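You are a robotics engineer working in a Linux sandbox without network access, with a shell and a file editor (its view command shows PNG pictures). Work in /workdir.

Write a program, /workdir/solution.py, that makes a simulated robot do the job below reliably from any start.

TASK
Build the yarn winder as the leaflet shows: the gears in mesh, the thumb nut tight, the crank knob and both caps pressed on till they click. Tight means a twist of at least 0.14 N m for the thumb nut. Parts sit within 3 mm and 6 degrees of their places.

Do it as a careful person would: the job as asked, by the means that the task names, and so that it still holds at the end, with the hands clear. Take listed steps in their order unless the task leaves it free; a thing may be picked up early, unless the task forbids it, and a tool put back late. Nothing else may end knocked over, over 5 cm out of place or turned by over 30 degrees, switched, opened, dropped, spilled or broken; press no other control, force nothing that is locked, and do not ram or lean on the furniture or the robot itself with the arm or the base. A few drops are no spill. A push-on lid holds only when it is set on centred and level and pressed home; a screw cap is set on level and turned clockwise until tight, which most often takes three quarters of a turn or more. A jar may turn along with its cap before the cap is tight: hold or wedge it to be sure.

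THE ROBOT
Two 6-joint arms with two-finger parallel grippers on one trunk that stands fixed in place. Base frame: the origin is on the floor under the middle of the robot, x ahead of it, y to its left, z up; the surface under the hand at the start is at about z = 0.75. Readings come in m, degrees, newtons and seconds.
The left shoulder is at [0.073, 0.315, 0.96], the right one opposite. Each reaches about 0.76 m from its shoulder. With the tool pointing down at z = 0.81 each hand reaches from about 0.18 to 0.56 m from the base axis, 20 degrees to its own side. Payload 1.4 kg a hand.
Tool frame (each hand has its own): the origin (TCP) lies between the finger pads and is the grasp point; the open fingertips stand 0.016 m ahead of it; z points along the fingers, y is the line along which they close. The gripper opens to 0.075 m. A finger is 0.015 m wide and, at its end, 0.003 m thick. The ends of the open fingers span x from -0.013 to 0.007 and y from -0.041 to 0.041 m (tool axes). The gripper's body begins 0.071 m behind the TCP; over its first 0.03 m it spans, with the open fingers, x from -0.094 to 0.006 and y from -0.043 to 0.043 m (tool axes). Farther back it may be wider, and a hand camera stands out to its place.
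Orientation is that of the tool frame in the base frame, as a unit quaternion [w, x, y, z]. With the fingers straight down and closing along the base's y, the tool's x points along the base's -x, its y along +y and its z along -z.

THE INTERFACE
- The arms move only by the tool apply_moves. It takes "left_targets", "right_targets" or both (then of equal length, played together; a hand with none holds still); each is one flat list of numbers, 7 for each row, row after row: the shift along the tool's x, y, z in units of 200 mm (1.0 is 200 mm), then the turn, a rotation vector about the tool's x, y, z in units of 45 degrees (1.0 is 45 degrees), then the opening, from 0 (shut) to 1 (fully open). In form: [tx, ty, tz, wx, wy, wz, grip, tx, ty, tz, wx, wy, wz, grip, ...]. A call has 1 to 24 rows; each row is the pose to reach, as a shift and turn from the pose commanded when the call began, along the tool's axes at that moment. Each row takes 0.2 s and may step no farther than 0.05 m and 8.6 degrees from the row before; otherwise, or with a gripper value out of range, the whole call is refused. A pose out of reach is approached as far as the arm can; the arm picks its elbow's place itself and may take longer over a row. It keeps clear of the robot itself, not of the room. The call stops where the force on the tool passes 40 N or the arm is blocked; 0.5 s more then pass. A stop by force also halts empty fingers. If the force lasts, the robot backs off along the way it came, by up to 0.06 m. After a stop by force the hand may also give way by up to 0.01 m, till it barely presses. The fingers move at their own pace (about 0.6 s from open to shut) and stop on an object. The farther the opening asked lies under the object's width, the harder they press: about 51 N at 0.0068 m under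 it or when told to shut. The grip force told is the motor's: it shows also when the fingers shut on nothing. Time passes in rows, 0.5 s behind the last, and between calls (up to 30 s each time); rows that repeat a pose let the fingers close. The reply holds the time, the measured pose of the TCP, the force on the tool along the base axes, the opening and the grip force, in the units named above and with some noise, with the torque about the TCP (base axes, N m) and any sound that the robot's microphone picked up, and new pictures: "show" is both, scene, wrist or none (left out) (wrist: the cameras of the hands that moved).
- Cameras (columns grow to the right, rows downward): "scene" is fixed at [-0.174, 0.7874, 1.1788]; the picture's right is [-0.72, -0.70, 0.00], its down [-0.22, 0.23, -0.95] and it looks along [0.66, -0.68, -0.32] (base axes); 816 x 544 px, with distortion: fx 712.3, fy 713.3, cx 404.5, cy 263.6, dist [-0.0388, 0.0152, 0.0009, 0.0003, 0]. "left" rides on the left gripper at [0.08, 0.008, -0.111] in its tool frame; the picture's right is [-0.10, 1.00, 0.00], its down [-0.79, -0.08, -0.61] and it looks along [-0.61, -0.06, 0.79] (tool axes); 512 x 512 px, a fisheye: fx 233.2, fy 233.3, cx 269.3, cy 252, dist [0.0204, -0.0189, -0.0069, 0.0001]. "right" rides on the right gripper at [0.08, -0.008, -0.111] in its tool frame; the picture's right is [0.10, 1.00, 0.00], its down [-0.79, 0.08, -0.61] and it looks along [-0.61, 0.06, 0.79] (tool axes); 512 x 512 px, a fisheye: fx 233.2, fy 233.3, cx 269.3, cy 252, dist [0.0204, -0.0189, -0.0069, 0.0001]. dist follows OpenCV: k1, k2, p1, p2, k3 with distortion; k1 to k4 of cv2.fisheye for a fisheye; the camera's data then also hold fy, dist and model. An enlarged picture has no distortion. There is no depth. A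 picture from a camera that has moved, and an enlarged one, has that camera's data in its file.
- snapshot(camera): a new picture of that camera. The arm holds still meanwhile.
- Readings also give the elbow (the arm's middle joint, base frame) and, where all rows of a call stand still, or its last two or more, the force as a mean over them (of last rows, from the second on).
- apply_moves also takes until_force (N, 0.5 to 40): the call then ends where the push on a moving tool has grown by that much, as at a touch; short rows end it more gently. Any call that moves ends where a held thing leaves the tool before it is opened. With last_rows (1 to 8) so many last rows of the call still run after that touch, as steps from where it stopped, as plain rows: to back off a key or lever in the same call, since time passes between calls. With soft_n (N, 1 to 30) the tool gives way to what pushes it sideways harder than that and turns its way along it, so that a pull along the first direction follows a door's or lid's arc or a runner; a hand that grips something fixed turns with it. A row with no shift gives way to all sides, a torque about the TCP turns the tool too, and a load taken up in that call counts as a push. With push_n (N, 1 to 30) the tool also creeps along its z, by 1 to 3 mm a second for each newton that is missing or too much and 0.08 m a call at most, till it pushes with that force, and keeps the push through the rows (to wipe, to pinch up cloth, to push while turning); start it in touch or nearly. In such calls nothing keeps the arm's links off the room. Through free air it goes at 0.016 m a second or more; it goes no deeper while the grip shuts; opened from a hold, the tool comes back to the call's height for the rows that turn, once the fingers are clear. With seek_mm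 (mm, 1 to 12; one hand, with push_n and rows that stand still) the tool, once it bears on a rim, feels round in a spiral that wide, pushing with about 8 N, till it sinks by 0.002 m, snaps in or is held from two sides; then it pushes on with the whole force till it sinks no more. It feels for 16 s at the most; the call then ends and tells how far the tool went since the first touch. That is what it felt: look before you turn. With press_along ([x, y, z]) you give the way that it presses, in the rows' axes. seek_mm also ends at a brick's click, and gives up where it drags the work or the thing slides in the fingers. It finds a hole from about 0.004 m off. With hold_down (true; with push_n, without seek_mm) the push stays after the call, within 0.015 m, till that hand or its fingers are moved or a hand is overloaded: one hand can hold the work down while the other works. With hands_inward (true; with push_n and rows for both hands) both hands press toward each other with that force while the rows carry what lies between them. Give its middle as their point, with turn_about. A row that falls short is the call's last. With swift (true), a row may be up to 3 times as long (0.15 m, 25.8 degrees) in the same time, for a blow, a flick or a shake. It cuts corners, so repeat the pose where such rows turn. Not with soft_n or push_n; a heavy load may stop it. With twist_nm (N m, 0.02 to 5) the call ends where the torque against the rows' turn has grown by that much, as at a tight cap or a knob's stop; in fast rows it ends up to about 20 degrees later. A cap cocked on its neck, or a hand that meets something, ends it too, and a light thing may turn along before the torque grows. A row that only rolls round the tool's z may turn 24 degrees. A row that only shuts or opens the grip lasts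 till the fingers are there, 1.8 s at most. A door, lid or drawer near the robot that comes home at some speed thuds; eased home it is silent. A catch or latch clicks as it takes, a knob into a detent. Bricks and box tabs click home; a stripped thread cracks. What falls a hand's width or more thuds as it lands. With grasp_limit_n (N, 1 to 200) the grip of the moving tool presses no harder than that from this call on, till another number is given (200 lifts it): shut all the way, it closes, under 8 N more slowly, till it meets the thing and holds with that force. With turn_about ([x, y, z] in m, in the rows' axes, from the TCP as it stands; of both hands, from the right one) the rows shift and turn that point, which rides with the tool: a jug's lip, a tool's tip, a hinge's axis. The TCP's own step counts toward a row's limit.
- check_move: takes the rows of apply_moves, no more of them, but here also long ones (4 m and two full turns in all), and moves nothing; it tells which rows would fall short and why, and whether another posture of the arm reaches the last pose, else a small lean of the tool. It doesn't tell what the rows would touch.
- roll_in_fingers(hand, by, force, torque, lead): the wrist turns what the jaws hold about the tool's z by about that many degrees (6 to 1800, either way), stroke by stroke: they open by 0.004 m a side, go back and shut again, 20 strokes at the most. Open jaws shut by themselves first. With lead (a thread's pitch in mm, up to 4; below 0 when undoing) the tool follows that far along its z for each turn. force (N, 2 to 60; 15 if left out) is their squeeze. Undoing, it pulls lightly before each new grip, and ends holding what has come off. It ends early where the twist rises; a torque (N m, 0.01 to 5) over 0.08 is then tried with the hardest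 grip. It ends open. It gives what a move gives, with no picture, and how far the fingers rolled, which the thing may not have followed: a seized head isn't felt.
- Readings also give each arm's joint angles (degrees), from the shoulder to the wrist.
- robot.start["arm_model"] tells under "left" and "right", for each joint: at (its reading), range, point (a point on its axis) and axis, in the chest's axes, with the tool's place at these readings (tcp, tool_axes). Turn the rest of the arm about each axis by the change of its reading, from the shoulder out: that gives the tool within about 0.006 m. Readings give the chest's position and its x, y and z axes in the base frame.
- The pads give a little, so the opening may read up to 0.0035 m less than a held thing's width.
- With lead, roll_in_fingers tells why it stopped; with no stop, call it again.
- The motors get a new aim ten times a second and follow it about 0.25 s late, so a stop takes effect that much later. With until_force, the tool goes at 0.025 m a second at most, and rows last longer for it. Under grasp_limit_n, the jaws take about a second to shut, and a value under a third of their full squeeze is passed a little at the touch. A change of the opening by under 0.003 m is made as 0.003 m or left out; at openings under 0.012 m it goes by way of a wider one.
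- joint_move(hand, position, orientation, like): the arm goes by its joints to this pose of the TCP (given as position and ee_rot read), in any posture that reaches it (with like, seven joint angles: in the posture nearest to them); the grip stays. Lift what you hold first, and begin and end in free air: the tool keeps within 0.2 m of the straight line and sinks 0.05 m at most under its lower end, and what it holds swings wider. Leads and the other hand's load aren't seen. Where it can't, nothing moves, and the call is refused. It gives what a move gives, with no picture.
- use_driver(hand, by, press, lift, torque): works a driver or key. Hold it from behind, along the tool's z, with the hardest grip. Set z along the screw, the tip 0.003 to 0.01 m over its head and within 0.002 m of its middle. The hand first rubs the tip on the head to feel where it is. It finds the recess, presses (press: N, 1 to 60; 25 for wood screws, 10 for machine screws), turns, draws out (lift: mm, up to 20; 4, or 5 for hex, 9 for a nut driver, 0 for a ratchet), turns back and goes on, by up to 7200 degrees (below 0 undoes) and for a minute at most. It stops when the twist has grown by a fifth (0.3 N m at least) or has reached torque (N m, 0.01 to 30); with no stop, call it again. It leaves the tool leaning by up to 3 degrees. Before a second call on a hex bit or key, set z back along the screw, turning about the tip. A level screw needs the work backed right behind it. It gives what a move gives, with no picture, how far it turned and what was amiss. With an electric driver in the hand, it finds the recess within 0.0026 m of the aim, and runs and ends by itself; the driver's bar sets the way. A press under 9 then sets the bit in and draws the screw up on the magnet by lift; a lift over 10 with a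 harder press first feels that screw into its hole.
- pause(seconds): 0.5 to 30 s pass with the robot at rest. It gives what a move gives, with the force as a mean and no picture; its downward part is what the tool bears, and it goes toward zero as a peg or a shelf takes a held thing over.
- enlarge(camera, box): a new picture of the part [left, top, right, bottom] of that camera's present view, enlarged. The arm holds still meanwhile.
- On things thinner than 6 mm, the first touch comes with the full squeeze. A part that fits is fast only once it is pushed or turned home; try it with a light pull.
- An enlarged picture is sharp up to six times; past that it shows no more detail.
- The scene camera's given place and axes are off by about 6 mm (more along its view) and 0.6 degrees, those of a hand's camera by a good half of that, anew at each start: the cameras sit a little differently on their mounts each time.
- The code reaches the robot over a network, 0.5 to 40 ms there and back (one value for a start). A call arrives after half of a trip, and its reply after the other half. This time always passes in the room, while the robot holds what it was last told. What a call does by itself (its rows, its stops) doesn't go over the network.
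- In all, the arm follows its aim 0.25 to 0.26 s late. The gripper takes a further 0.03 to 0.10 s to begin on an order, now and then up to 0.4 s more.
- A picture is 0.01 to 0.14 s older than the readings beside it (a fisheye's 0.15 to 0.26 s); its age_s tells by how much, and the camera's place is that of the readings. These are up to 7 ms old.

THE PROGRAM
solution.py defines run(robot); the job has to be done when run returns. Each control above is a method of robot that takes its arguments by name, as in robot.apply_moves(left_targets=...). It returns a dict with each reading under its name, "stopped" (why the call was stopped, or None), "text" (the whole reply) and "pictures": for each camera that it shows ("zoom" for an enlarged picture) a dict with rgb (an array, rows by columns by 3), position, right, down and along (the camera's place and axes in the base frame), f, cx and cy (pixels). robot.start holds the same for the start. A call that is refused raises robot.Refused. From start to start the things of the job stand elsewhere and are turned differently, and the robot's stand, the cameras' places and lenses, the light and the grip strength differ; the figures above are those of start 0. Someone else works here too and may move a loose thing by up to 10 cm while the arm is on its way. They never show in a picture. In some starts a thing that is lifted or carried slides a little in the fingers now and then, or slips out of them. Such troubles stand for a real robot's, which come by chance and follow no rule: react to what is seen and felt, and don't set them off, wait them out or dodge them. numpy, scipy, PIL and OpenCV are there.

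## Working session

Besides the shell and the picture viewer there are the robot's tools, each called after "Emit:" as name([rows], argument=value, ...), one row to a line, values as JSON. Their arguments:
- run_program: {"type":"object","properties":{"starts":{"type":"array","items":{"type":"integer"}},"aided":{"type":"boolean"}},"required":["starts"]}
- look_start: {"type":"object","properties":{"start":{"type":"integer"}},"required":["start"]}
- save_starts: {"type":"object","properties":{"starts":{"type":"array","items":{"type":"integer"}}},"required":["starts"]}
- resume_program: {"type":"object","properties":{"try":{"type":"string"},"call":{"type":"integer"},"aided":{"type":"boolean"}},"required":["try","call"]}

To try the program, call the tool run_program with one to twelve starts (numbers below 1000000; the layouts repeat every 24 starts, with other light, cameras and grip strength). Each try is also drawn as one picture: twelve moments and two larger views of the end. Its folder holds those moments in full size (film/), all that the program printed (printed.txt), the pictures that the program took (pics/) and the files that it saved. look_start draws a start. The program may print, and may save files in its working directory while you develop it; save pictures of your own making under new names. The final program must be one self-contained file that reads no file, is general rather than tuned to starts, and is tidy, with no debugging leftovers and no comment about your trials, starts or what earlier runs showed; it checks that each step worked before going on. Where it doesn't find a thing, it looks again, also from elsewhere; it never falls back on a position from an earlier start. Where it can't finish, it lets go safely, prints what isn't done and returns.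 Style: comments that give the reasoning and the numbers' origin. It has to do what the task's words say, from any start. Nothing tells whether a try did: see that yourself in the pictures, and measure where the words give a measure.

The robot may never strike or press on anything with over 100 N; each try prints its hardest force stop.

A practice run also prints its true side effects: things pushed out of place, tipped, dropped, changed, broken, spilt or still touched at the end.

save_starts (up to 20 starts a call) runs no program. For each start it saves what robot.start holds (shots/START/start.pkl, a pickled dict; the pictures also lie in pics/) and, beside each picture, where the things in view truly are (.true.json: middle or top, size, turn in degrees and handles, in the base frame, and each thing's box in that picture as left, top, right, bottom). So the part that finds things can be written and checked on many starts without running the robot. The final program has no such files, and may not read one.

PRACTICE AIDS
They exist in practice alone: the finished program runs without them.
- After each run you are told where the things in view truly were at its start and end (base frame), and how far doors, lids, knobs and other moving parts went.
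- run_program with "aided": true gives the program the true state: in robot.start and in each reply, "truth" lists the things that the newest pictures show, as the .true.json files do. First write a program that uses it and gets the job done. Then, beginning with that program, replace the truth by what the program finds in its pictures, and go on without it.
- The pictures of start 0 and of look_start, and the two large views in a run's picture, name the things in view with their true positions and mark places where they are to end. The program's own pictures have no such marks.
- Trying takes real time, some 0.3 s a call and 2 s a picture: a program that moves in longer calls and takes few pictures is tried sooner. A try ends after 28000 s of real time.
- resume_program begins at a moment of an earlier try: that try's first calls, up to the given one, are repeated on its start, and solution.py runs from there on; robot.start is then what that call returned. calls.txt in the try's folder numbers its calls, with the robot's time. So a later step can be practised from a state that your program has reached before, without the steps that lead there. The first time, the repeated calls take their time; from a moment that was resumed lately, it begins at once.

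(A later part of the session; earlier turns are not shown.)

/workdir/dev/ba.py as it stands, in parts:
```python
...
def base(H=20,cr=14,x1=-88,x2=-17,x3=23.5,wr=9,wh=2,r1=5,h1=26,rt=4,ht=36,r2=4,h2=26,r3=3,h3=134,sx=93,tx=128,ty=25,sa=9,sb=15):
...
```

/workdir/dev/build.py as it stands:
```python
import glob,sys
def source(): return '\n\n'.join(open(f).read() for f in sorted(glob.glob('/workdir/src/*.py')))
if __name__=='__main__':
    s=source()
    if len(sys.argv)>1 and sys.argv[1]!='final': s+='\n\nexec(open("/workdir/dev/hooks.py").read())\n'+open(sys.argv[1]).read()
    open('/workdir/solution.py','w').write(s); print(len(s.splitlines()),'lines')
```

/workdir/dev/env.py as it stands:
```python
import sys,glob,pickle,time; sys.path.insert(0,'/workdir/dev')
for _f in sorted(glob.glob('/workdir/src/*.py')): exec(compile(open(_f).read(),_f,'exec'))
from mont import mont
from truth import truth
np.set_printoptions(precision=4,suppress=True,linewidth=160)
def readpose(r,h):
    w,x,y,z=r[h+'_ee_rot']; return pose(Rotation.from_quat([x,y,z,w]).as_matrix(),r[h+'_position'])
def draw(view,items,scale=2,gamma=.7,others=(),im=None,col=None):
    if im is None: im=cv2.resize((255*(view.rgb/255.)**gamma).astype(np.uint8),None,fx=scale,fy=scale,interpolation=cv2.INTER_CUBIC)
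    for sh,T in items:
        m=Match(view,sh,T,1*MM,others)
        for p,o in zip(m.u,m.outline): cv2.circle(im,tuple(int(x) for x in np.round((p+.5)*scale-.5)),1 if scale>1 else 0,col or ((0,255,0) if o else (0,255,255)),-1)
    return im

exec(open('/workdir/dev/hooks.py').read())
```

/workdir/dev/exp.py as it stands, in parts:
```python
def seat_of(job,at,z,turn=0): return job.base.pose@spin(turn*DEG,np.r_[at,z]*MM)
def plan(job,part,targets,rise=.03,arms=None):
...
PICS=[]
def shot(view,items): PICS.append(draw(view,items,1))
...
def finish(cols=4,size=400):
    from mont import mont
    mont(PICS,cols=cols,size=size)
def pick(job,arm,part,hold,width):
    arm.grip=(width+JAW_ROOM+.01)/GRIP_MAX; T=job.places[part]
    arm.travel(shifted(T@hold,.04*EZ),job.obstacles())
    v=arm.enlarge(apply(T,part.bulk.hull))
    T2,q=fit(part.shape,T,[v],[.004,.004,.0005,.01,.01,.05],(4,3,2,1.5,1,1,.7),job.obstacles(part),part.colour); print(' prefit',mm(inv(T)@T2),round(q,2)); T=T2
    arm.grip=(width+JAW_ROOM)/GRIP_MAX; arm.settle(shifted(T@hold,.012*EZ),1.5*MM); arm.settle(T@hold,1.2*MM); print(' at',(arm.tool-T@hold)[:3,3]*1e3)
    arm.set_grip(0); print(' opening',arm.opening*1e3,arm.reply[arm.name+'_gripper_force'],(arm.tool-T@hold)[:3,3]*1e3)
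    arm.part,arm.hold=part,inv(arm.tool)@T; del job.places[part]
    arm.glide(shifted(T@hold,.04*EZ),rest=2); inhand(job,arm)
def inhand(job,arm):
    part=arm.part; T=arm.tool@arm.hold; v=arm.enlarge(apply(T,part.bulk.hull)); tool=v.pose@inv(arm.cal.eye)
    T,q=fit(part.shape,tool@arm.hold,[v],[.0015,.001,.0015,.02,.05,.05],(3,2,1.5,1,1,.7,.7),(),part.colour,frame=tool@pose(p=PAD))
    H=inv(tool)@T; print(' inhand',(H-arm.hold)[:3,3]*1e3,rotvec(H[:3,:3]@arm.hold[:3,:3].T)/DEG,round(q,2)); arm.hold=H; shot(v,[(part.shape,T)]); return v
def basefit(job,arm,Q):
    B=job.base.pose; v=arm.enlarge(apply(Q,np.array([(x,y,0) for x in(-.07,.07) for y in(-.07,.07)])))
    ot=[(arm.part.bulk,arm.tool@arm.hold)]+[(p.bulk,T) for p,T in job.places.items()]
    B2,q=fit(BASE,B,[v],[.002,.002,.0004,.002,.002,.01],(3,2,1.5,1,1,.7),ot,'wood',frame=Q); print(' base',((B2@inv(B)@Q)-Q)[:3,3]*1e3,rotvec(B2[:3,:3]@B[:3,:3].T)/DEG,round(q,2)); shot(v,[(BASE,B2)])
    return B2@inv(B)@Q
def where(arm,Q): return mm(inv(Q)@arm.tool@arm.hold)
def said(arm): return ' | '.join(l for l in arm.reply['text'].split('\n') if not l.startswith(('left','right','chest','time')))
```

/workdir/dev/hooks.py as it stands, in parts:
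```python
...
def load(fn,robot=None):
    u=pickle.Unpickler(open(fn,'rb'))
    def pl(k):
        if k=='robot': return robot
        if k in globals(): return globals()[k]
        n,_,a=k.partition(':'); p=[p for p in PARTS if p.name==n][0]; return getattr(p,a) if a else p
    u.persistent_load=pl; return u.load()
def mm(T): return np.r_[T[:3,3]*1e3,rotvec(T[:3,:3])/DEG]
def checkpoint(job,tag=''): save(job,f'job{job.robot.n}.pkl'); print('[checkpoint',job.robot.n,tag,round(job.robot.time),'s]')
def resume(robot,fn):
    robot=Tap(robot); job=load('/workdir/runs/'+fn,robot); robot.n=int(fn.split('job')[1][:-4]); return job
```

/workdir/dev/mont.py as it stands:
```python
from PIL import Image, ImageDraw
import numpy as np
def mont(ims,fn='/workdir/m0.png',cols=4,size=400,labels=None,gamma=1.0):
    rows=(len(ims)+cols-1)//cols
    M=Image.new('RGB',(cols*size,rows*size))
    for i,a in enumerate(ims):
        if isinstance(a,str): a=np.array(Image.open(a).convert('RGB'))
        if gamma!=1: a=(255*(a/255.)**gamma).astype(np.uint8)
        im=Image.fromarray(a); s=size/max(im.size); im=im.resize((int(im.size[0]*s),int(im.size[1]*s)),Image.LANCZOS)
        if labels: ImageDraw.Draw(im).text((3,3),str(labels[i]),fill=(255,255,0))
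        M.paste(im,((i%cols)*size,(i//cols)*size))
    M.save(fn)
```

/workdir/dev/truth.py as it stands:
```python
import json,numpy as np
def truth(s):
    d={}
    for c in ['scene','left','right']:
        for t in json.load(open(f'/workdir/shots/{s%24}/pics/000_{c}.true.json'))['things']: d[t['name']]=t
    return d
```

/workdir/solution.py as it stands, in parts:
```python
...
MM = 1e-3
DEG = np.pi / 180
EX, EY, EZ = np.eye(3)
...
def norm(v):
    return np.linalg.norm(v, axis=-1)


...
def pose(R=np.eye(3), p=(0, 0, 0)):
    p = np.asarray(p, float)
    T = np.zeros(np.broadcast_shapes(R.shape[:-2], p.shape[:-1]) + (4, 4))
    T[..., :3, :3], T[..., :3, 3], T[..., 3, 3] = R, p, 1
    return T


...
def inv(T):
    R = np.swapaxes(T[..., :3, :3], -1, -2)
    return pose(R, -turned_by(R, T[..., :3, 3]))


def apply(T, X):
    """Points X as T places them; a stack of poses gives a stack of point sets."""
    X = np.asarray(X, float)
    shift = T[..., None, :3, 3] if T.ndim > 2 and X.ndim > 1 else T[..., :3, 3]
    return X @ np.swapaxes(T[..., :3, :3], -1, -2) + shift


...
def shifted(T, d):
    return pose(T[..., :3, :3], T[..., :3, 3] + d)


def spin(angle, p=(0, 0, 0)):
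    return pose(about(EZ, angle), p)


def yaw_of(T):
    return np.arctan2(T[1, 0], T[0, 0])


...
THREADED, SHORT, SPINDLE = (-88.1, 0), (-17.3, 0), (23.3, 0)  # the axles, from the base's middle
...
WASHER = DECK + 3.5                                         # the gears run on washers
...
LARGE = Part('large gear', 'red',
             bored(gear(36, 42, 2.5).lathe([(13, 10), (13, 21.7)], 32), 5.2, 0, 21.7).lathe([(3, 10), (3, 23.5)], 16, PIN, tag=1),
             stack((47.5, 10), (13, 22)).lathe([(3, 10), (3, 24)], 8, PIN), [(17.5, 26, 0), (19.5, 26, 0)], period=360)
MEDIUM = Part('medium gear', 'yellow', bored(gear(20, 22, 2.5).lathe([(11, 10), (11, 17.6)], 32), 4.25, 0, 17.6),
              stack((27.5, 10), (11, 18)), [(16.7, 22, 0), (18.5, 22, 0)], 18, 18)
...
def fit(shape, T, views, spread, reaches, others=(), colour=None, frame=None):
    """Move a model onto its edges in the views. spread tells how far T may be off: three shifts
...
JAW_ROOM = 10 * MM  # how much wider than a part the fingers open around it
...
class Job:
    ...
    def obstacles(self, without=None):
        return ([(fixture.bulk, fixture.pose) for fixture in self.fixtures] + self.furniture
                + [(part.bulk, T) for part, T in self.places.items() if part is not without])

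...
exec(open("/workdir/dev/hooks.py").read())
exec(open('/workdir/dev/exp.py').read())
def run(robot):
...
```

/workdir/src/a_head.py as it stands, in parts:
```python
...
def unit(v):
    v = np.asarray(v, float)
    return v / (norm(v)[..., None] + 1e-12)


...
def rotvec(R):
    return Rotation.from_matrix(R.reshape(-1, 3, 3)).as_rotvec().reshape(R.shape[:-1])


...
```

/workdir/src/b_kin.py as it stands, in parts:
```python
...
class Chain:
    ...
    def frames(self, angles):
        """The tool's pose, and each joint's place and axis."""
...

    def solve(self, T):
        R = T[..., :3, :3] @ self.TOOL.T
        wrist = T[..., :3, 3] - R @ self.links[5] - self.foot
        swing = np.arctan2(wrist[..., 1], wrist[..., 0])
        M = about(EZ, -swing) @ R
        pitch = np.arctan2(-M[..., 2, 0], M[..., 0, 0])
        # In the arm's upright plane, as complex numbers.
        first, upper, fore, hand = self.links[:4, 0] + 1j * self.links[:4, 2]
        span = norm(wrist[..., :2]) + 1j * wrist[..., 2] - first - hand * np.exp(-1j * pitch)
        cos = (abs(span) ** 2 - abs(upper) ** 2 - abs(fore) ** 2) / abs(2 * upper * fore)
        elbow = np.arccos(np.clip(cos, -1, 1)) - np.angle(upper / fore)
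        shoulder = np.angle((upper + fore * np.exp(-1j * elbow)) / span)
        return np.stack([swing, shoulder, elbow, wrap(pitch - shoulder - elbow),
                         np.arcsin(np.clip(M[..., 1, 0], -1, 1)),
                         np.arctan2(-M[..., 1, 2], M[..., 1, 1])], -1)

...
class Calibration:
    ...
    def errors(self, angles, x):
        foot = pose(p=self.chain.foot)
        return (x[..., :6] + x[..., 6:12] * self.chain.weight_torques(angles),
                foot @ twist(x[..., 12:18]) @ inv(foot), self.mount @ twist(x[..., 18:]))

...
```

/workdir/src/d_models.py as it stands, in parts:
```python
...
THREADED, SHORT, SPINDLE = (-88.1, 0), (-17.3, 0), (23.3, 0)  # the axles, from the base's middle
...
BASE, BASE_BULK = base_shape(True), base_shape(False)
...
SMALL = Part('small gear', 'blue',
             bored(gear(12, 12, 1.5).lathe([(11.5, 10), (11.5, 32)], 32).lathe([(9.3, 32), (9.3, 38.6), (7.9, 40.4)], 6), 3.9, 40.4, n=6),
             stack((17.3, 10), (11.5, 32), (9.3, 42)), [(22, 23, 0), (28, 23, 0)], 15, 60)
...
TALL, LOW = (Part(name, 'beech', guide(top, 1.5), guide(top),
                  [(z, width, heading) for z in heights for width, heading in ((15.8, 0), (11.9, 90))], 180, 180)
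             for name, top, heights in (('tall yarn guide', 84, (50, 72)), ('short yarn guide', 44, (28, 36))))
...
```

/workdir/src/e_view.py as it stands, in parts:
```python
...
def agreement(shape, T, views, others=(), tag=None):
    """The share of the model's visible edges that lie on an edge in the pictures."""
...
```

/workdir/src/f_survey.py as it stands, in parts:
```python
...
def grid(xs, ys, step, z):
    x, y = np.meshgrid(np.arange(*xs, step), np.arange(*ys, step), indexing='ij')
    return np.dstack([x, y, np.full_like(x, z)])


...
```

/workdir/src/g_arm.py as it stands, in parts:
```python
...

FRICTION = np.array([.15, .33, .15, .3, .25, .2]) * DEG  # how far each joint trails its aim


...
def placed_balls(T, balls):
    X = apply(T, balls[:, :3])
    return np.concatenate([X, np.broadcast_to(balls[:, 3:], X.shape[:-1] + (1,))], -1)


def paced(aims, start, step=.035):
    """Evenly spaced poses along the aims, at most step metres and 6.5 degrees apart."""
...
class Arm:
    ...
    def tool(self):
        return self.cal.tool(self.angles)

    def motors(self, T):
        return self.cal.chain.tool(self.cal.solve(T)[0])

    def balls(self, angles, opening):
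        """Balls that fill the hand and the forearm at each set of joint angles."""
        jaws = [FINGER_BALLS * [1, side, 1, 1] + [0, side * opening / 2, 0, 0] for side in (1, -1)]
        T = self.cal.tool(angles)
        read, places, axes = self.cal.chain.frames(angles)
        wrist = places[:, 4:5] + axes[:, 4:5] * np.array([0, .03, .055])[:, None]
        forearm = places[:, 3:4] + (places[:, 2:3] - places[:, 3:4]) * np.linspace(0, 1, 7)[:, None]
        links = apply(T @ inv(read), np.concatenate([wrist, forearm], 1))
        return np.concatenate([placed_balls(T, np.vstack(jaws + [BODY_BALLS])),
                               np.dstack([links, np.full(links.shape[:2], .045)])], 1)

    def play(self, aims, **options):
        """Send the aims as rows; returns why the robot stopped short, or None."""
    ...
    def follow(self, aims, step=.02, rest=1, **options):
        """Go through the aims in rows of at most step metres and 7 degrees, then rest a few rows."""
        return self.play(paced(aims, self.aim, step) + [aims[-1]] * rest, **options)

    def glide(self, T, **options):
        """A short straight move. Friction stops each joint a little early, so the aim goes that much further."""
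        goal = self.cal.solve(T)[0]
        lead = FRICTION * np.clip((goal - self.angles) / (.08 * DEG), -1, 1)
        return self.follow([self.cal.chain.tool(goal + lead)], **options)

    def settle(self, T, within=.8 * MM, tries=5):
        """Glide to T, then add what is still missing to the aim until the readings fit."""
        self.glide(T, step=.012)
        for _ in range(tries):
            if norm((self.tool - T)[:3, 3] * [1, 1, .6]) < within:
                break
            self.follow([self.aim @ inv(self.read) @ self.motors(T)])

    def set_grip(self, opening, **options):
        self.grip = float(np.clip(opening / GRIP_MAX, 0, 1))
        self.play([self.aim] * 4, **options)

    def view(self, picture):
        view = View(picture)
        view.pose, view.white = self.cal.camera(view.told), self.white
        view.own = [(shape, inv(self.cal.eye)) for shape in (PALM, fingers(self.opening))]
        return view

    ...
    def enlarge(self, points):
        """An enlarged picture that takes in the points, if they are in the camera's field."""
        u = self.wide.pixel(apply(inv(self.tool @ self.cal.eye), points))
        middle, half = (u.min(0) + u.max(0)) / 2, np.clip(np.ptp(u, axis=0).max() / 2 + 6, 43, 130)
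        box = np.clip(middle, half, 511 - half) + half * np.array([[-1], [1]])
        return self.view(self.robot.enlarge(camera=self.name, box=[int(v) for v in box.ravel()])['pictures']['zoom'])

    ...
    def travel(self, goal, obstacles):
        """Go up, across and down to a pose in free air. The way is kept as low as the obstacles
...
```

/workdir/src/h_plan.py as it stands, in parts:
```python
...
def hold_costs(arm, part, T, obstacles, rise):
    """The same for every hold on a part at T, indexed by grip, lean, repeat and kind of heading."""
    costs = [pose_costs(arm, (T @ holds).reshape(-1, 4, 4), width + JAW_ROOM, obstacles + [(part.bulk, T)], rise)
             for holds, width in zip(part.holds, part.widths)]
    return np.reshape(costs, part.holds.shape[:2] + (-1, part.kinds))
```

```bash
cd /workdir
python3 - <<'E'
s=open('src/b_kin.py').read()
s=s.replace('''    def solve(self, T):
        """The readings at''','''    def joints(self, angles):
        """The true place and axis of each joint."""
        give, foot, _ = self.errors(angles, self.x)
        _, places, axes = self.chain.frames(angles + give)
        return apply(foot, places), axes @ foot[:3, :3].T

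    def solve(self, T):
        """The readings at''')
open('src/b_kin.py','w').write(s)
s=open('src/g_arm.py').read()
s=s.replace('''        T = self.cal.tool(angles)
        read, places, axes = self.cal.chain.frames(angles)
''','''        places, axes = self.cal.joints(angles)
''').replace("links = apply(T @ inv(read), np.concatenate([wrist, forearm], 1))","links = np.concatenate([wrist, forearm], 1)").replace("placed_balls(T, np.vstack(jaws","placed_balls(self.cal.tool(angles), np.vstack(jaws")
s=s.replace('''FRICTION = np.array([.15, .33, .15, .3, .25, .2]) * DEG  # how far each joint trails its aim
''','''# Each joint is a spring between its aim and its reading, with dry friction. Both were measured
# by comparing aims, readings and the reported forces.
STIFFNESS = np.array([80, 80, 80, 10, 10, 10])            # N m per radian
FRICTION = np.array([.15, .35, .2, .35, .25, .2]) * DEG  # how far each joint trails its aim
''')
a=s.index('    def settle(self'); b=s.index('    def set_grip')
s=s[:a]+'''    def descend(self, T, height, lift=True):
        """Come straight down on T from that height. Each joint arrives from the same side every
        time, so friction leaves the same error every time, and a second try can allow for it."""
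        top, over, end = self.cal.solve(shifted(T, np.outer([height, height - 3 * MM, 0], EZ)))[0]
        idle = np.array([1, 0, 0, 0, -1, 1])  # the joints that a vertical move does not turn
        lead = FRICTION * np.where(idle, idle, np.sign(end - over))
        aims = self.cal.chain.tool(np.array([top - lead * (1 + 1.5 * abs(idle)), over + lead, end + lead]))
        return self.play(paced(aims[:1], self.aim, .012) + [aims[0]] + paced(aims[1:], aims[0], .004) + [aims[2]] * 2)

    def arrive(self, T, within, height=12 * MM):
        goal = T
        for _ in range(4):
            self.descend(goal, height)
            off = (self.tool - T)[:3, 3]
            if norm(off) < within:
                break
            goal = shifted(goal, -.8 * off.clip(-3 * MM, 3 * MM))
        return norm(off)

    def loaded(self, T, point, force, torque=0.):
        """The aim at which the tool, if it is held up at T, presses straight down through point
        with that force and twists anticlockwise with that torque."""
        angles = self.cal.solve(T)[0]
        places, axes = self.cal.joints(angles)
        return self.cal.chain.tool(angles + (torque * axes - force * np.cross(axes, point - places))[:, 2] / STIFFNESS)

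'''+s[b:]
s=s.replace("def descend(self, T, height, lift=True)","def descend(self, T, height)")
open('src/g_arm.py','w').write(s)
s=open('dev/build.py').read()
s=s.replace("    open('/workdir/solution.py'","    else: s=''.join(l for l in s.splitlines(True) if not l.rstrip().endswith('#DBG'))\n    open('/workdir/solution.py'")
open('dev/build.py','w').write(s)
s=open('dev/exp.py').read()
s=s.replace("arm.settle(shifted(T@hold,.012*EZ),1.5*MM); arm.settle(T@hold,1.2*MM);","arm.arrive(T@hold,1.5*MM);")
s+='''
def peck(arm,Q,entry,offs=None,depth=7,n=12):
    up=lambda z:Q@pose(p=z*MM*EZ)@inv(arm.hold); corr=np.zeros(3)
    for k in range(n):
        want=np.r_[offs[k],0]*MM if offs else (0 if k<2 else .5*np.sqrt(k-1))*MM*np.array([np.cos(2.4*k),np.sin(2.4*k),0])
        arm.descend(shifted(up(entry-depth),corr+want),(depth+8)*MM); off=(arm.tool@arm.hold-Q)[:3,3]
        print('   peck',want[:2]*1e3,off*1e3,said(arm))
        if off[2]<(entry-3)*MM and not offs: return True
        if off[2]>(entry-3)*MM or k==0: corr-=.8*(off-want)*[1,1,0]
        if offs and k==len(offs)-1: return
def press(arm,Q,z,forces):
    T=Q@pose(p=z*MM*EZ)@inv(arm.hold)
    for F in forces: arm.follow([arm.loaded(T,Q[:3,3],F)],.008,rest=2); print('   press',F,where(arm,Q),arm.force,said(arm))
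def release(job,arm,Q,w,rise=.045):
    part=arm.part; arm.set_grip(w+JAW_ROOM); T=arm.tool@arm.hold; arm.part=None; arm.glide(shifted(arm.tool,rise*EZ),step=.012,rest=2)
    v=arm.enlarge(apply(T,part.bulk.hull)); T,q=fit(part.shape,T if norm((T-Q)[:3,3])<.004 else Q,[v],[.0007,.0007,.004,.02,.02,.1],(4,3,2,1.5,1,1,.7),job.obstacles(),part.colour)
    print(' seated',mm(inv(Q)@T),round(q,2)); job.places[part]=T; shot(v,[(part.shape,T)])
def mesh(TA,na,at,nb):
    al=np.arctan2(*(at-TA)[1::-1,3]); a=(al-yaw_of(TA))*na/2/np.pi
    return spin(al+np.pi-(.5-a)*2*np.pi/nb,at[:3,3])
def bring(job,part,seats,entry):
    arm,h0,h1,Q,w=plan(job,part,seats,(entry+12)*MM); pick(job,arm,part,h0,w); Q=Q@h1@inv(h0)
    arm.travel(Q@pose(p=(entry+14)*MM*EZ)@inv(arm.hold),job.obstacles()); Q=basefit(job,arm,Q); inhand(job,arm); PICS.pop(-3); return arm,Q,w
'''
open('dev/exp.py','w').write(s)
E
cat > dev/p1.py <<'E'
exec(open('/workdir/dev/exp.py').read())
def run(robot):
    job=resume(robot,'008_start3/job38.pkl'); robot=job.robot
    arm,Q,w=bring(job,LARGE,[seat_of(job,THREADED,WASHER,a) for a in(180,225)],32.8)
    peck(arm,Q,32.8); press(arm,Q,0,(0,3,0)); release(job,arm,Q,w)
    arm,Q,w=bring(job,MEDIUM,[mesh(job.places[LARGE],36,seat_of(job,SHORT,WASHER),20)],26.6)
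    peck(arm,Q,26.6,[(3,0),(3,0),(2,0),(1.5,0),(1,0),(.5,0),(0,2),(0,1.5),(0,1),(0,.5)]); peck(arm,Q,26.6); press(arm,Q,0,(0,3,0)); release(job,arm,Q,w)
    checkpoint(job); finish()
E
python3 dev/build.py dev/p1.py
```

```text
1089 lines
```

Emit:
resume_program(try="008_start3", call=38)

```text
start 3: the program ran to its end; ended at 147 s after 49 calls; force stops 0; side effects: none; picture: runs/014_start3/film.png
truly, at the start (base frame, m): yarn winder base middle [0.506, -0.036, 0.827], turned -53.0 degrees; large gear middle [0.567, 0.285, 0.77], turned -90.0 degrees; medium gear middle [0.493, 0.164, 0.767], turned -87.0 degrees; small gear middle [0.427, 0.173, 0.779], turned 89.0 degrees; yarn plate middle [0.439, -0.412, 0.766], turned 43.0 degrees; winding cone middle [0.592, -0.26, 0.8], turned -36.0 degrees; tall yarn guide middle [0.602, -0.326, 0.814], turned -90.0 degrees; short yarn guide middle [0.602, -0.386, 0.794], turned -90.0 degrees; thumb nut middle [0.419, 0.336, 0.765], turned 3.0 degrees; axle cap middle [0.439, 0.284, 0.764], turned -9.0 degrees; crank knob middle [0.393, 0.286, 0.768], turned 40.0 degrees; cone cap middle [0.55, -0.323, 0.764], turned -158.0 degrees; cone board middle [0.507, -0.316, 0.762], turned -90.0 degrees; gear board middle [0.505, 0.245, 0.754], turned -90.0 degrees
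truly, at the end (base frame, m): yarn winder base middle [0.506, -0.036, 0.827], turned -53.0 degrees; large gear middle [0.452, 0.034, 0.787], turned 172.0 degrees; medium gear middle [0.495, -0.022, 0.792], turned -132.0 degrees; small gear middle [0.427, 0.173, 0.779], turned 89.0 degrees; yarn plate middle [0.439, -0.412, 0.766], turned 43.0 degrees; winding cone middle [0.592, -0.26, 0.8], turned -36.0 degrees; tall yarn guide middle [0.602, -0.326, 0.814], turned -90.0 degrees; short yarn guide middle [0.602, -0.386, 0.794], turned -90.0 degrees; thumb nut middle [0.419, 0.336, 0.765], turned 3.0 degrees; axle cap middle [0.439, 0.284, 0.764], turned -9.0 degrees; crank knob middle [0.392, 0.287, 0.768], turned 104.0 degrees; cone cap middle [0.55, -0.323, 0.764], turned -158.0 degrees; gear board middle [0.505, 0.245, 0.754], turned -90.0 degrees; yarn winder leaflet middle [0.766, -0.096, 0.883], turned -88.0 degrees; cone board middle [0.507, -0.316, 0.762], turned -90.0 degrees
plan large gear ('left', np.int64(1), np.float64(20.0), np.float64(0.8710741339413337), np.float64(0.8769007472794074))
 prefit [ 0.67 -1.23 -0.21 -0.04  0.14 -0.07] 0.9
 at [-0.42  0.04 -0.64]
 opening 24.5 57.2 [-0.13 -0.06 -0.93]
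 inhand [-0.85  0.03  0.23] [0.06 0.1  0.03] 0.87
 base [-0.17  0.17  0.07] [0.   0.   0.13] 0.6
 inhand [-0.09 -0.    0.  ] [ 0.  -0.2  0. ] 0.89
   peck [0. 0.] [-0.94  1.72 24.04] 
   press 0 [ 0.01 -1.84  2.72 -0.15  0.   -0.03] [0.  1.  0.3] 
   press 3 [ 0.67 -1.58  0.43 -0.15  0.03 -0.19] [ 0.1 -0.3  2. ] 
   press 0 [-0.01 -1.42  0.82 -0.06 -0.04 -0.14] [-0.5  0.1  0.5] 
 seated [-0.76 -1.68  0.77  0.13 -0.05  0.05] 0.8
plan medium gear ('left', np.int64(1), np.float64(40.0), np.float64(1.6347393943884685), np.float64(1.6528500400159283))
 prefit [-1.01 -0.9  -0.04  0.    0.   -0.06] 0.38
 at [-0.06 -0.44  0.45]
 opening 20.299999999999997 56.7 [ 0.34 -0.65  0.45]
 inhand [-0.14  0.01  0.03] [ 0.08 -0.43  0.93] 0.49
 base [0.11 0.38 0.15] [ 0.    0.01 -0.19] 0.89
 inhand [-0.07 -0.06  0.21] [ 0.03 -0.08  0.42] 0.53
   peck [3. 0.] [ 6.32 -1.77 26.41] 
   peck [3. 0.] [-0.63  2.69 20.72] 
   peck [2. 0.] [ 0.22  2.65 24.83] 
   peck [1.5 0. ] [ 3.21 -2.07 26.04] 
   peck [1. 0.] [ 1.93 -0.87 26.27] 
   peck [0.5 0. ] [ 0.86 -0.07 26.12] 
   peck [0. 2.] [-0.69  2.13 25.73] 
   peck [0.  1.5] [-0.22  0.23 26.5 ] 
   peck [0. 1.] [-0.97  3.06 22.52] 
   peck [0.  0.5] [-0.54  2.66 24.23] 
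   peck [0. 0.] [ 0.17  2.02 25.1 ] 
   peck [-0.  0.] [ 3.46 -2.61 26.34] 
   peck [ 0.04 -0.5 ] [ 1.04 -1.23 26.07] 
   peck [0.43 0.56] [-0.49  0.02 25.99] 
   peck [-0.85 -0.15] [-0.45 -0.54 26.11] 
   peck [ 0.84 -0.54] [ 0.44 -0.15 26.01] 
   peck [-0.29  1.08] [-0.94  2.48 23.24] 
   press 0 [-0.62 -2.15  7.48 -0.21  0.02  0.06] [-3.4  2.9  3.2] 
   press 3 [-0.03 -2.64  6.27 -0.35 -0.01  0.09] [-0.8  0.6  6.5] 
   press 0 [-0.4  -2.02  7.07 -0.22 -0.13  0.17] [-3.2  2.   2.7] 
 seated [-0.1   0.01  0.4  -0.05  0.04 -0.44] 0.46
[checkpoint 87  147 s]
```

View /workdir/m0.png

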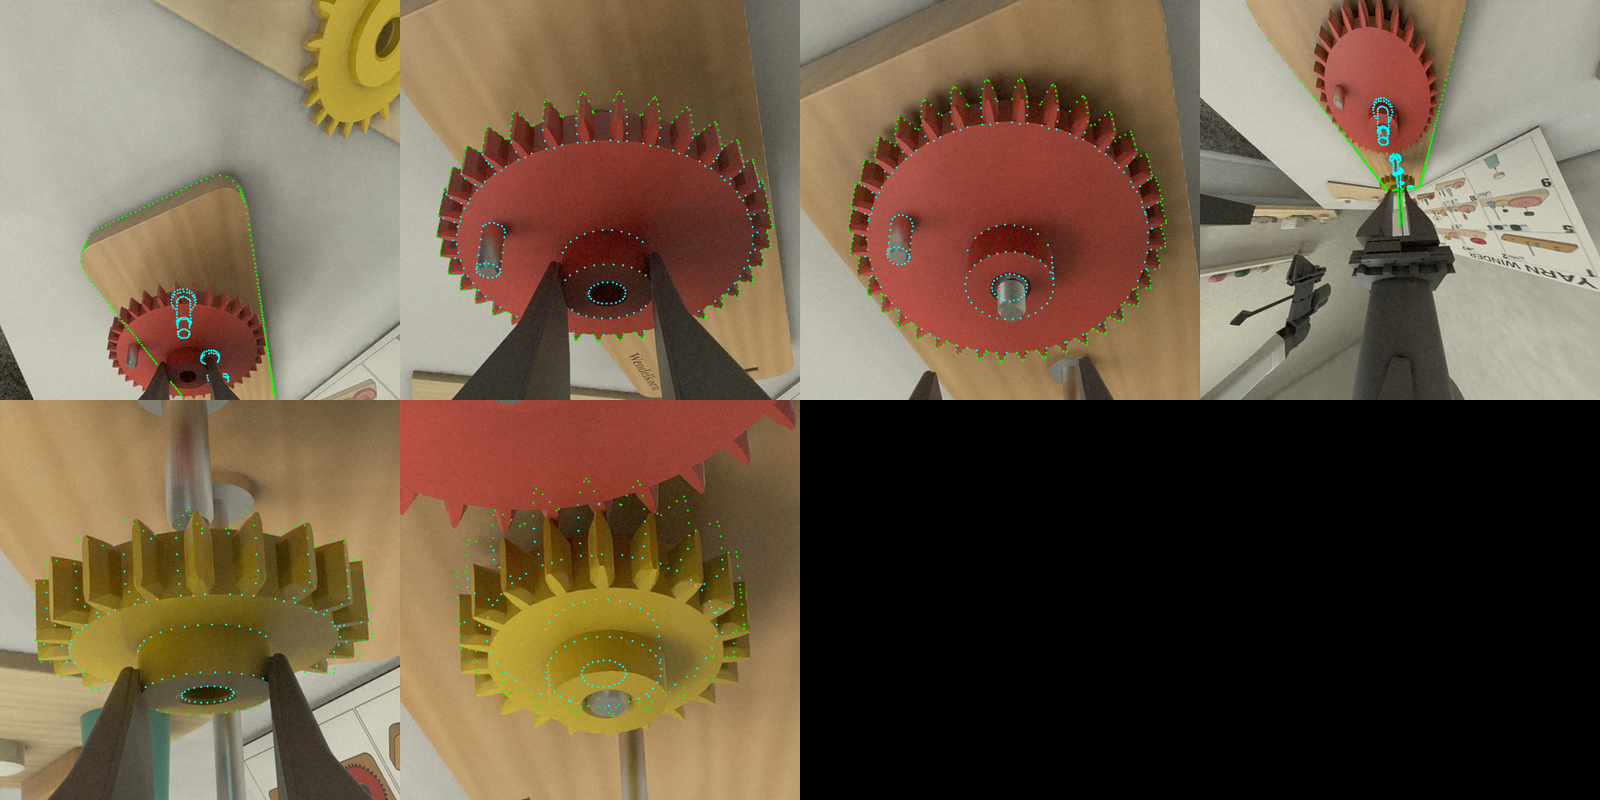

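```bash
cd /workdir
python3 - <<'E'
s=open('src/g_arm.py').read()
s=s.replace("def descend(self, T, height):","def descend(self, T, height, point=None, force=0.):")
s=s.replace('''        return self.play(paced(aims[:1], self.aim, .012) + [aims[0]] + paced(aims[1:], aims[0], .004) + [aims[2]] * 2)
''','''        rows = paced(aims[:1], self.aim, .012) + [aims[0]] + paced(aims[1:], aims[0], .004) + [aims[2]]
        if force:
            rows += paced([self.cal.chain.tool(end + lead + self.load(end, point, force))], aims[2], .003)
        self.play(rows + rows[-1:])
''')
a=s.index('    def loaded(self'); b=s.index('    def set_grip')
s=s[:a]+'''    def load(self, angles, point, force, torque=0.):
        """How far the aim has to lead each joint for the tool to press straight down through
        point with that force, and to twist anticlockwise with that torque."""
        places, axes = self.cal.joints(angles)
        return (torque * axes - force * np.cross(axes, point - places))[:, 2] / STIFFNESS

    def press(self, T, point, force, torque=0., step=.008):
        angles = self.cal.solve(T)[0]
        self.follow([self.cal.chain.tool(angles + self.load(angles, point, force, torque))], step, rest=2)

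'''+s[b:]
open('src/g_arm.py','w').write(s)
s=open('dev/exp.py').read()
s=s[:s.index('def peck')]
s=s.replace("print(' prefit'","T2=phase(part,T2,[v],job.obstacles(part)); T2,q=fit(part.shape,T2,[v],[.004,.004,.0005,.01,.01,.1],(1.5,1,1,.7),job.obstacles(part),part.colour); T2=T2; hold=inv(T2)@shifted(T,(T2-T)[:3,3])@hold if part in(LARGE,MEDIUM,SMALL) else hold; print(' prefit'")
s=s.replace("v=arm.enlarge(apply(Q,np.array([(x,y,0) for x in(-.07,.07) for y in(-.07,.07)])))","v=arm.enlarge(np.r_[apply(Q,arm.part.bulk.hull),apply(arm.tool@arm.hold,arm.part.bulk.hull)])").replace("[.002,.002,.0004,.002,.002,.01]","[.0015,.0015,.0006,.002,.002,.004]")
s+='''
def phase(part,T,views,others):
    per={LARGE:10*DEG}.get(part,part.period)
    if not per or part in(TALL,LOW): return T
    return max((T@spin(a) for a in np.arange(-.5,.5,1/(12 if per>40*DEG else 6))*per),key=lambda T:agreement(part.shape,T,views,others))
def peck(arm,Q,entry,n=16,force=2.):
    up=lambda z:Q@pose(p=z*MM*EZ)@inv(arm.hold); corr=np.zeros(3)
    cells=grid((-.005,.0051),(-.005,.0051),.25*MM,0); view=unit((arm.tool@arm.cal.eye-Q)[:3,3]*[1,1,0]); belief=np.exp(-.5*((cells@view/1.5e-3)**2+(cells@np.cross(view,EZ)/.7e-3)**2))
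    for k in range(n):
        want=cells.reshape(-1,3)[cv2.GaussianBlur(belief,(0,0),2).argmax()]
        arm.descend(shifted(up(entry-1),corr+want),9*MM,Q[:3,3],force); off=(arm.tool@arm.hold-Q)[:3,3]
        print('   peck',want[:2]*1e3,off*1e3,'along/side',np.array([off@view,off@np.cross(view,EZ)])*1e3,arm.force,said(arm))
        if off[2]<(entry-2.5)*MM: return shifted(Q,off*[1,1,0])
        corr-=.8*(off-want)*[1,1,0]; belief*=1-.9*np.exp(-(norm((cells-off)[...,:2])/.8e-3)**4)
    return Q
def press(arm,Q,z,forces):
    T=Q@pose(p=z*MM*EZ)@inv(arm.hold)
    for F in forces: arm.press(T,Q[:3,3],F); print('   press',F,where(arm,Q),arm.force,said(arm))
def release(job,arm,Q,w,rise=.045):
    part=arm.part; arm.set_grip(w+JAW_ROOM); T=arm.tool@arm.hold; arm.part=None; arm.glide(shifted(arm.tool,rise*EZ),step=.012,rest=2)
    v=arm.enlarge(apply(T,part.bulk.hull)); T,q=fit(part.shape,T,[v],[.0007,.0007,.004,.02,.02,.1],(4,3,2,1.5,1,1,.7),job.obstacles(),part.colour)
    print(' seated',mm(inv(Q)@T),round(q,2)); job.places[part]=T; shot(v,[(part.shape,T)])
def mesh(TA,na,at,nb):
    al=np.arctan2(*(at-TA)[1::-1,3]); a=(al-yaw_of(TA))*na/2/np.pi
    return spin(al+np.pi-(.5-a)*2*np.pi/nb,at[:3,3])
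def bring(job,part,seats,entry,drop=0):
    arm,h0,h1,Q,w=plan(job,part,[shifted(S,drop*MM*EZ) for S in seats],(entry+12-drop)*MM); pick(job,arm,part,h0,w); Q=shifted(Q,-drop*MM*EZ)
    want=Q@h1; Q=min((Q@spin(a) for a in np.arange(0,6.28,part.period or .05)),key=lambda S:norm(rotvec((inv(want)@S@inv(arm.hold))[:3,:3])))
    arm.travel(Q@pose(p=(entry+14)*MM*EZ)@inv(arm.hold),job.obstacles()); inhand(job,arm); del PICS[-2:]; Q=basefit(job,arm,Q); return arm,Q,w
'''
open('dev/exp.py','w').write(s)
E
cat > dev/p1.py <<'E'
exec(open('/workdir/dev/exp.py').read())
def run(robot):
    job=resume(robot,'008_start3/job38.pkl'); robot=job.robot
    arm,Q,w=bring(job,LARGE,[seat_of(job,THREADED,WASHER,a) for a in(180,225)],32.8)
    Q=peck(arm,Q,32.8); press(arm,Q,0,(0,3,0)); release(job,arm,Q,w)
    arm,Q,w=bring(job,MEDIUM,[mesh(job.places[LARGE],36,seat_of(job,SHORT,WASHER),20)],26.6)
    Q=peck(arm,Q,26.6); press(arm,Q,0,(0,3,0)); release(job,arm,Q,w)
    checkpoint(job)
    S=mesh(job.places[MEDIUM],20,seat_of(job,SPINDLE,WASHER),12)
    for drop in range(0,70,10):
        c=[hold_costs(a,SMALL,shifted(S,drop*MM*EZ),job.obstacles(SMALL),(142-drop)*MM).min() for a in job.arms]; print(drop,c)
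        if c[0]<9: break
    arm,Q,w=bring(job,SMALL,[S,S@spin(30*DEG)],130,drop)
    Q=peck(arm,Q,130); arm.follow([arm.motors(Q@pose(p=z*MM*EZ)@inv(arm.hold)) for z in np.linspace(120,drop,10)],.01); print(where(arm,Q)); release(job,arm,Q,w)
    checkpoint(job); finish()
E
python3 dev/build.py dev/p1.py
```

```text
1102 lines
```

Emit:
resume_program(try="008_start3", call=38)

```text
start 3: the program crashed; ended at 144 s after 43 calls; force stops 0; side effects: none; picture: runs/015_start3/film.png
truly, at the start (base frame, m): yarn winder base middle [0.506, -0.036, 0.827], turned -53.0 degrees; large gear middle [0.567, 0.285, 0.77], turned -90.0 degrees; medium gear middle [0.493, 0.164, 0.767], turned -87.0 degrees; small gear middle [0.427, 0.173, 0.779], turned 89.0 degrees; yarn plate middle [0.439, -0.412, 0.766], turned 43.0 degrees; winding cone middle [0.592, -0.26, 0.8], turned -36.0 degrees; tall yarn guide middle [0.602, -0.326, 0.814], turned -90.0 degrees; short yarn guide middle [0.602, -0.386, 0.794], turned -90.0 degrees; thumb nut middle [0.419, 0.336, 0.765], turned 3.0 degrees; axle cap middle [0.439, 0.284, 0.764], turned -9.0 degrees; crank knob middle [0.393, 0.286, 0.768], turned 40.0 degrees; cone cap middle [0.55, -0.323, 0.764], turned -158.0 degrees; cone board middle [0.507, -0.316, 0.762], turned -90.0 degrees; gear board middle [0.505, 0.245, 0.754], turned -90.0 degrees
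truly, at the end (base frame, m): yarn winder base middle [0.506, -0.036, 0.827], turned -53.0 degrees; large gear middle [0.452, 0.034, 0.787], turned 172.0 degrees; medium gear middle [0.495, -0.022, 0.784], turned -126.0 degrees; small gear middle [0.427, 0.173, 0.779], turned 89.0 degrees; yarn plate middle [0.439, -0.412, 0.766], turned 43.0 degrees; winding cone middle [0.592, -0.26, 0.8], turned -36.0 degrees; tall yarn guide middle [0.602, -0.326, 0.814], turned -90.0 degrees; short yarn guide middle [0.602, -0.386, 0.794], turned -90.0 degrees; thumb nut middle [0.419, 0.336, 0.765], turned 3.0 degrees; axle cap middle [0.439, 0.284, 0.764], turned -9.0 degrees; crank knob middle [0.392, 0.287, 0.768], turned 104.0 degrees; cone cap middle [0.55, -0.323, 0.764], turned -158.0 degrees; gear board middle [0.505, 0.245, 0.754], turned -90.0 degrees; yarn winder leaflet middle [0.766, -0.096, 0.883], turned -88.0 degrees; cone board middle [0.507, -0.316, 0.762], turned -90.0 degrees
 -0.1 ] [-1.1  0.   2.5] 
   press 0 [-1.5   0.06  1.03  0.08  0.33 -0.11] [-2.2  0.9 -0.4] 
 seated [-2.33 -0.37  0.84  0.16 -0.02  0.04] 0.84
plan medium gear ('left', np.int64(1), np.float64(40.0), np.float64(1.6347393943884685), np.float64(1.6604603217136535))
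 prefit [-1.32 -0.99 -0.03 -0.04 -0.01 -5.8 ] 0.39
 at [ 0.15 -0.45  0.13]
 opening 20.299999999999997 57.0 [ 0.65 -0.86  0.23]
 inhand [-0.08 -0.38 -0.09] [ 0.19 -0.62 -0.66] 0.49
 inhand [ 0.08 -0.14 -0.11] [-0.07 -0.11 -0.69] 0.5
 base [-0.37 -0.06  0.19] [-0.01  0.   -0.13] 0.75
   peck [0. 0.] [ 0.77  0.22 26.08] along/side [-0.22  0.77] [0.8 0.  4. ] 
   peck [-0.5  0.5] [-1.07  0.26 25.97] along/side [ 0.79 -0.76] [-0.9 -0.1  3.2] 
   peck [ 0.25 -0.75] [ 1.18 -1.27 26.15] along/side [-1.7   0.32] [ 0.5 -0.2  3. ] 
   peck [ 0.  -0.5] [ 0.84 -0.16 25.59] along/side [-0.58  0.63] [-4.5  2.5  3.7] 
   peck [-0.25  1.  ] [-1.31  0.84 26.01] along/side [ 1.41 -0.67] [-1.2  0.5  2.1] 
   peck [-0.25 -0.5 ] [-0.38 -0.2  26.  ] along/side [ 0.03 -0.43] [ 0.5 -0.4  2.9] 
   peck [-0.25  1.25] [-0.88  0.76 25.89] along/side [ 1.11 -0.34] [-0.9  0.5  3.3] 
   peck [ 0.   -1.25] [-0.14 -1.02 26.05] along/side [-0.79 -0.66] [-0.4  0.   2.6] 
   peck [0.   1.25] [ 2.06 -0.16 25.97] along/side [-1.23  1.66] [0.2 0.3 3.3] 
   peck [0.   1.25] [-0.51  3.89 20.97] along/side [3.57 1.64] [ 1.3 -0.8  1.1] 
   press 0 [-0.18  0.38  3.57  0.2   0.2  -0.03] [-0.1  0.   0.2] 
   press 3 [-0.54 -0.46 -0.22 -0.08  0.13  0.03] [ 0.1 -0.6  3.1] 
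   press 0 [-0.15  0.4   1.26  0.11 -0.05 -0.07] [ 2.9 -2.2  0. ] 
 seated [ 0.02  0.57  0.07 -0.13 -0.25  4.12] 0.83
[checkpoint 80  139 s]
0 [np.float64(0.8343597424289539), np.float64(0.768559799357517)]
plan small gear ('right', np.int64(1), np.float64(59.99999999999999), np.float64(0.78911607182766), np.float64(0.7727785877479315))
Traceback (most recent call last):
  File "solution.py", line 1100, in run
    arm,Q,w=bring(job,SMALL,[S,S@spin(30*DEG)],130,drop)
            ~~~~~^^^^^^^^^^^^^^^^^^^^^^^^^^^^^^^^^^^^^^^
  File "<string>", line 69, in bring
  File "<string>", line 24, in pick
  File "solution.py", line 1007, in travel
    raise Trouble('the %s arm met something on its way' % self.name)
<run_path>.Trouble: the right arm met something on its way
```

```bash
cd /workdir && head -12 runs/015_start3/printed.txt; ls runs/015_start3/pics | tail -22 | tr '\n' ' '; cat runs/015_start3/pics/$(ls runs/015_start3/pics | grep json | tail -1); export OMP_NUM_THREADS=1; cat >> dev/env.py <<'E'
import json
from PIL import Image
def runview(run,k,arm,opening):
    f=sorted(glob.glob(f'/workdir/runs/{run}/pics/*.png'))[k]; d=json.load(open(f[:-3]+'json')); d['rgb']=np.array(Image.open(f).convert('RGB')); arm.opening=opening
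    return arm.view(d)
E
cat > dev/t.py <<'E'
exec(open('/workdir/dev/env.py').read())
F=sorted(glob.glob('runs/015_start3/pics/*.png')); mont(F[-10:],cols=5,size=330,labels=[f[-14:] for f in F[-10:]],gamma=.7)
E
python3 dev/t.py
```

```text
plan large gear ('left', np.int64(1), np.float64(20.0), np.float64(0.8710741339413337), np.float64(0.8769007472794074))
 prefit [ 0.66 -1.21 -0.25 -0.02  0.18 -0.06] 0.9
 at [ 0.46 -0.36  0.9 ]
 opening 24.5 57.6 [ 0.36 -0.65  0.5 ]
 inhand [-1.15 -0.7   0.29] [ 0.08  0.01 -0.06] 0.86
 inhand [-0.1   0.01 -0.02] [-0.06 -0.21  0.02] 0.89
 base [-0.19  0.44  0.13] [-0.    0.    0.03] 0.53
   peck [0. 0.] [-1.1   2.39 23.22] along/side [ 2.6  -0.38] [ 1.5 -0.5 -0.5] 
   press 0 [-1.64  0.26  2.56  0.04  0.73  0.05] [-1.2  0.8  0.2] 
   press 3 [-0.97  0.27  0.54 -0.02  0.38 -0.1 ] [-1.1  0.   2.5] 
   press 0 [-1.5   0.06  1.03  0.08  0.33 -0.11] [-2.2  0.9 -0.4] 
 seated [-2.33 -0.37  0.84  0.16 -0.02  0.04] 0.84
048_zoom.json 048_zoom.png 050_zoom.json 050_zoom.png 057_zoom.json 057_zoom.png 059_zoom.json 059_zoom.png 060_zoom.json 060_zoom.png 069_zoom.json 069_zoom.png 072_zoom.json 072_zoom.png 077_zoom.json 077_zoom.png 079_zoom.json 079_zoom.png 080_zoom.json 080_zoom.png 102_zoom.json 102_zoom.png {"position": [0.4201, 0.0956, 0.8826], "right": [0.8509, 0.5225, 0.0537], "down": [0.0652, -0.2065, 0.9763], "along": [0.5212, -0.8273, -0.2098], "f": 1041.6, "cx": 313.7, "cy": 752.3, "age_s": 0.223}
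```

```bash
cd /workdir && export OMP_NUM_THREADS=1; cat > dev/t.py <<'E'
exec(open('/workdir/dev/env.py').read())
job=load('runs/008_start3/job38.pkl'); j2=load('runs/015_start3/job80.pkl'); L=job.arms[0]; ims=[]
V=[runview('015_start3',k,L,o) for k,o in zip(range(-10,0),(.046,.0245,.0245,.0245,.036,.042,.0203,.0203,.0203,.032))]
B=job.base.pose
for k in (3,4,8,9): ims.append(draw(V[k],[(BASE,B)],1.5,.6))
for k in (5,6,7):
    T=job.places[MEDIUM] if k==5 else V[k].pose@inv(L.cal.eye)@j2.arms[0].hold
    out=[]
    for a in np.arange(-9,9,3):
        T2,q=fit(MEDIUM.shape,T@spin(a*DEG),[V[k]],[.003,.003,.0005,.01,.01,.05],(3,2,1.5,1,1,.7,.7),(),'yellow'); out.append((q,T2)); print(k,a,round(q,2),mm(inv(T)@T2),round(agreement(MEDIUM.shape,T@spin(a*DEG),[V[k]]),2))
    if k!=6: ims.append(draw(V[k],[(MEDIUM.shape,max(out,key=lambda o:o[0])[1])],1.5,.6))
mont(ims,cols=3,size=560)
E
python3 dev/t.py
```

```text
5 -9 0.43 [-0.03 -0.06  0.    0.   -0.01 -9.32] 0.41
5 -6 0.44 [ 0.26 -0.14 -0.   -0.01 -0.01 -6.18] 0.38
5 -3 0.44 [-0.17 -0.1  -0.03  0.03  0.01 -3.06] 0.44
5 0 0.42 [-0.52 -0.39 -0.05 -0.    0.01 -0.28] 0.41
5 3 0.41 [-0.31 -0.15  0.01  0.02  0.02  2.74] 0.4
5 6 0.44 [-0.19  0.01 -0.02 -0.03  0.    6.31] 0.43
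6 -9 0.49 [ 0.02  0.02 -0.    0.03  0.09 -9.88] 0.46
6 -6 0.49 [ 0.24  0.17 -0.06  0.   -0.   -5.89] 0.46
6 -3 0.5 [ 0.25 -0.03 -0.   -0.01 -0.04 -3.08] 0.48
6 0 0.51 [ 0.2  -0.09 -0.02  0.02  0.01  0.79] 0.48
6 3 0.78 [ 0.31  0.26 -0.12  0.03  0.09  4.39] 0.58
6 6 0.78 [ 0.24  0.32 -0.12  0.05  0.1   4.71] 0.52
7 -9 0.51 [ 0.07  0.07 -0.01  0.01  0.06 -9.82] 0.48
7 -6 0.5 [ 0.16  0.02 -0.03  0.    0.06 -5.82] 0.5
7 -3 0.54 [ 0.25 -0.11 -0.02 -0.03  0.01 -3.15] 0.52
7 0 0.52 [ 0.16 -0.1  -0.02  0.02 -0.    1.04] 0.5
7 3 0.78 [ 0.32  0.23 -0.16  0.01  0.16  4.41] 0.6
7 6 0.78 [ 0.27  0.3  -0.15  0.03  0.14  4.63] 0.51
```

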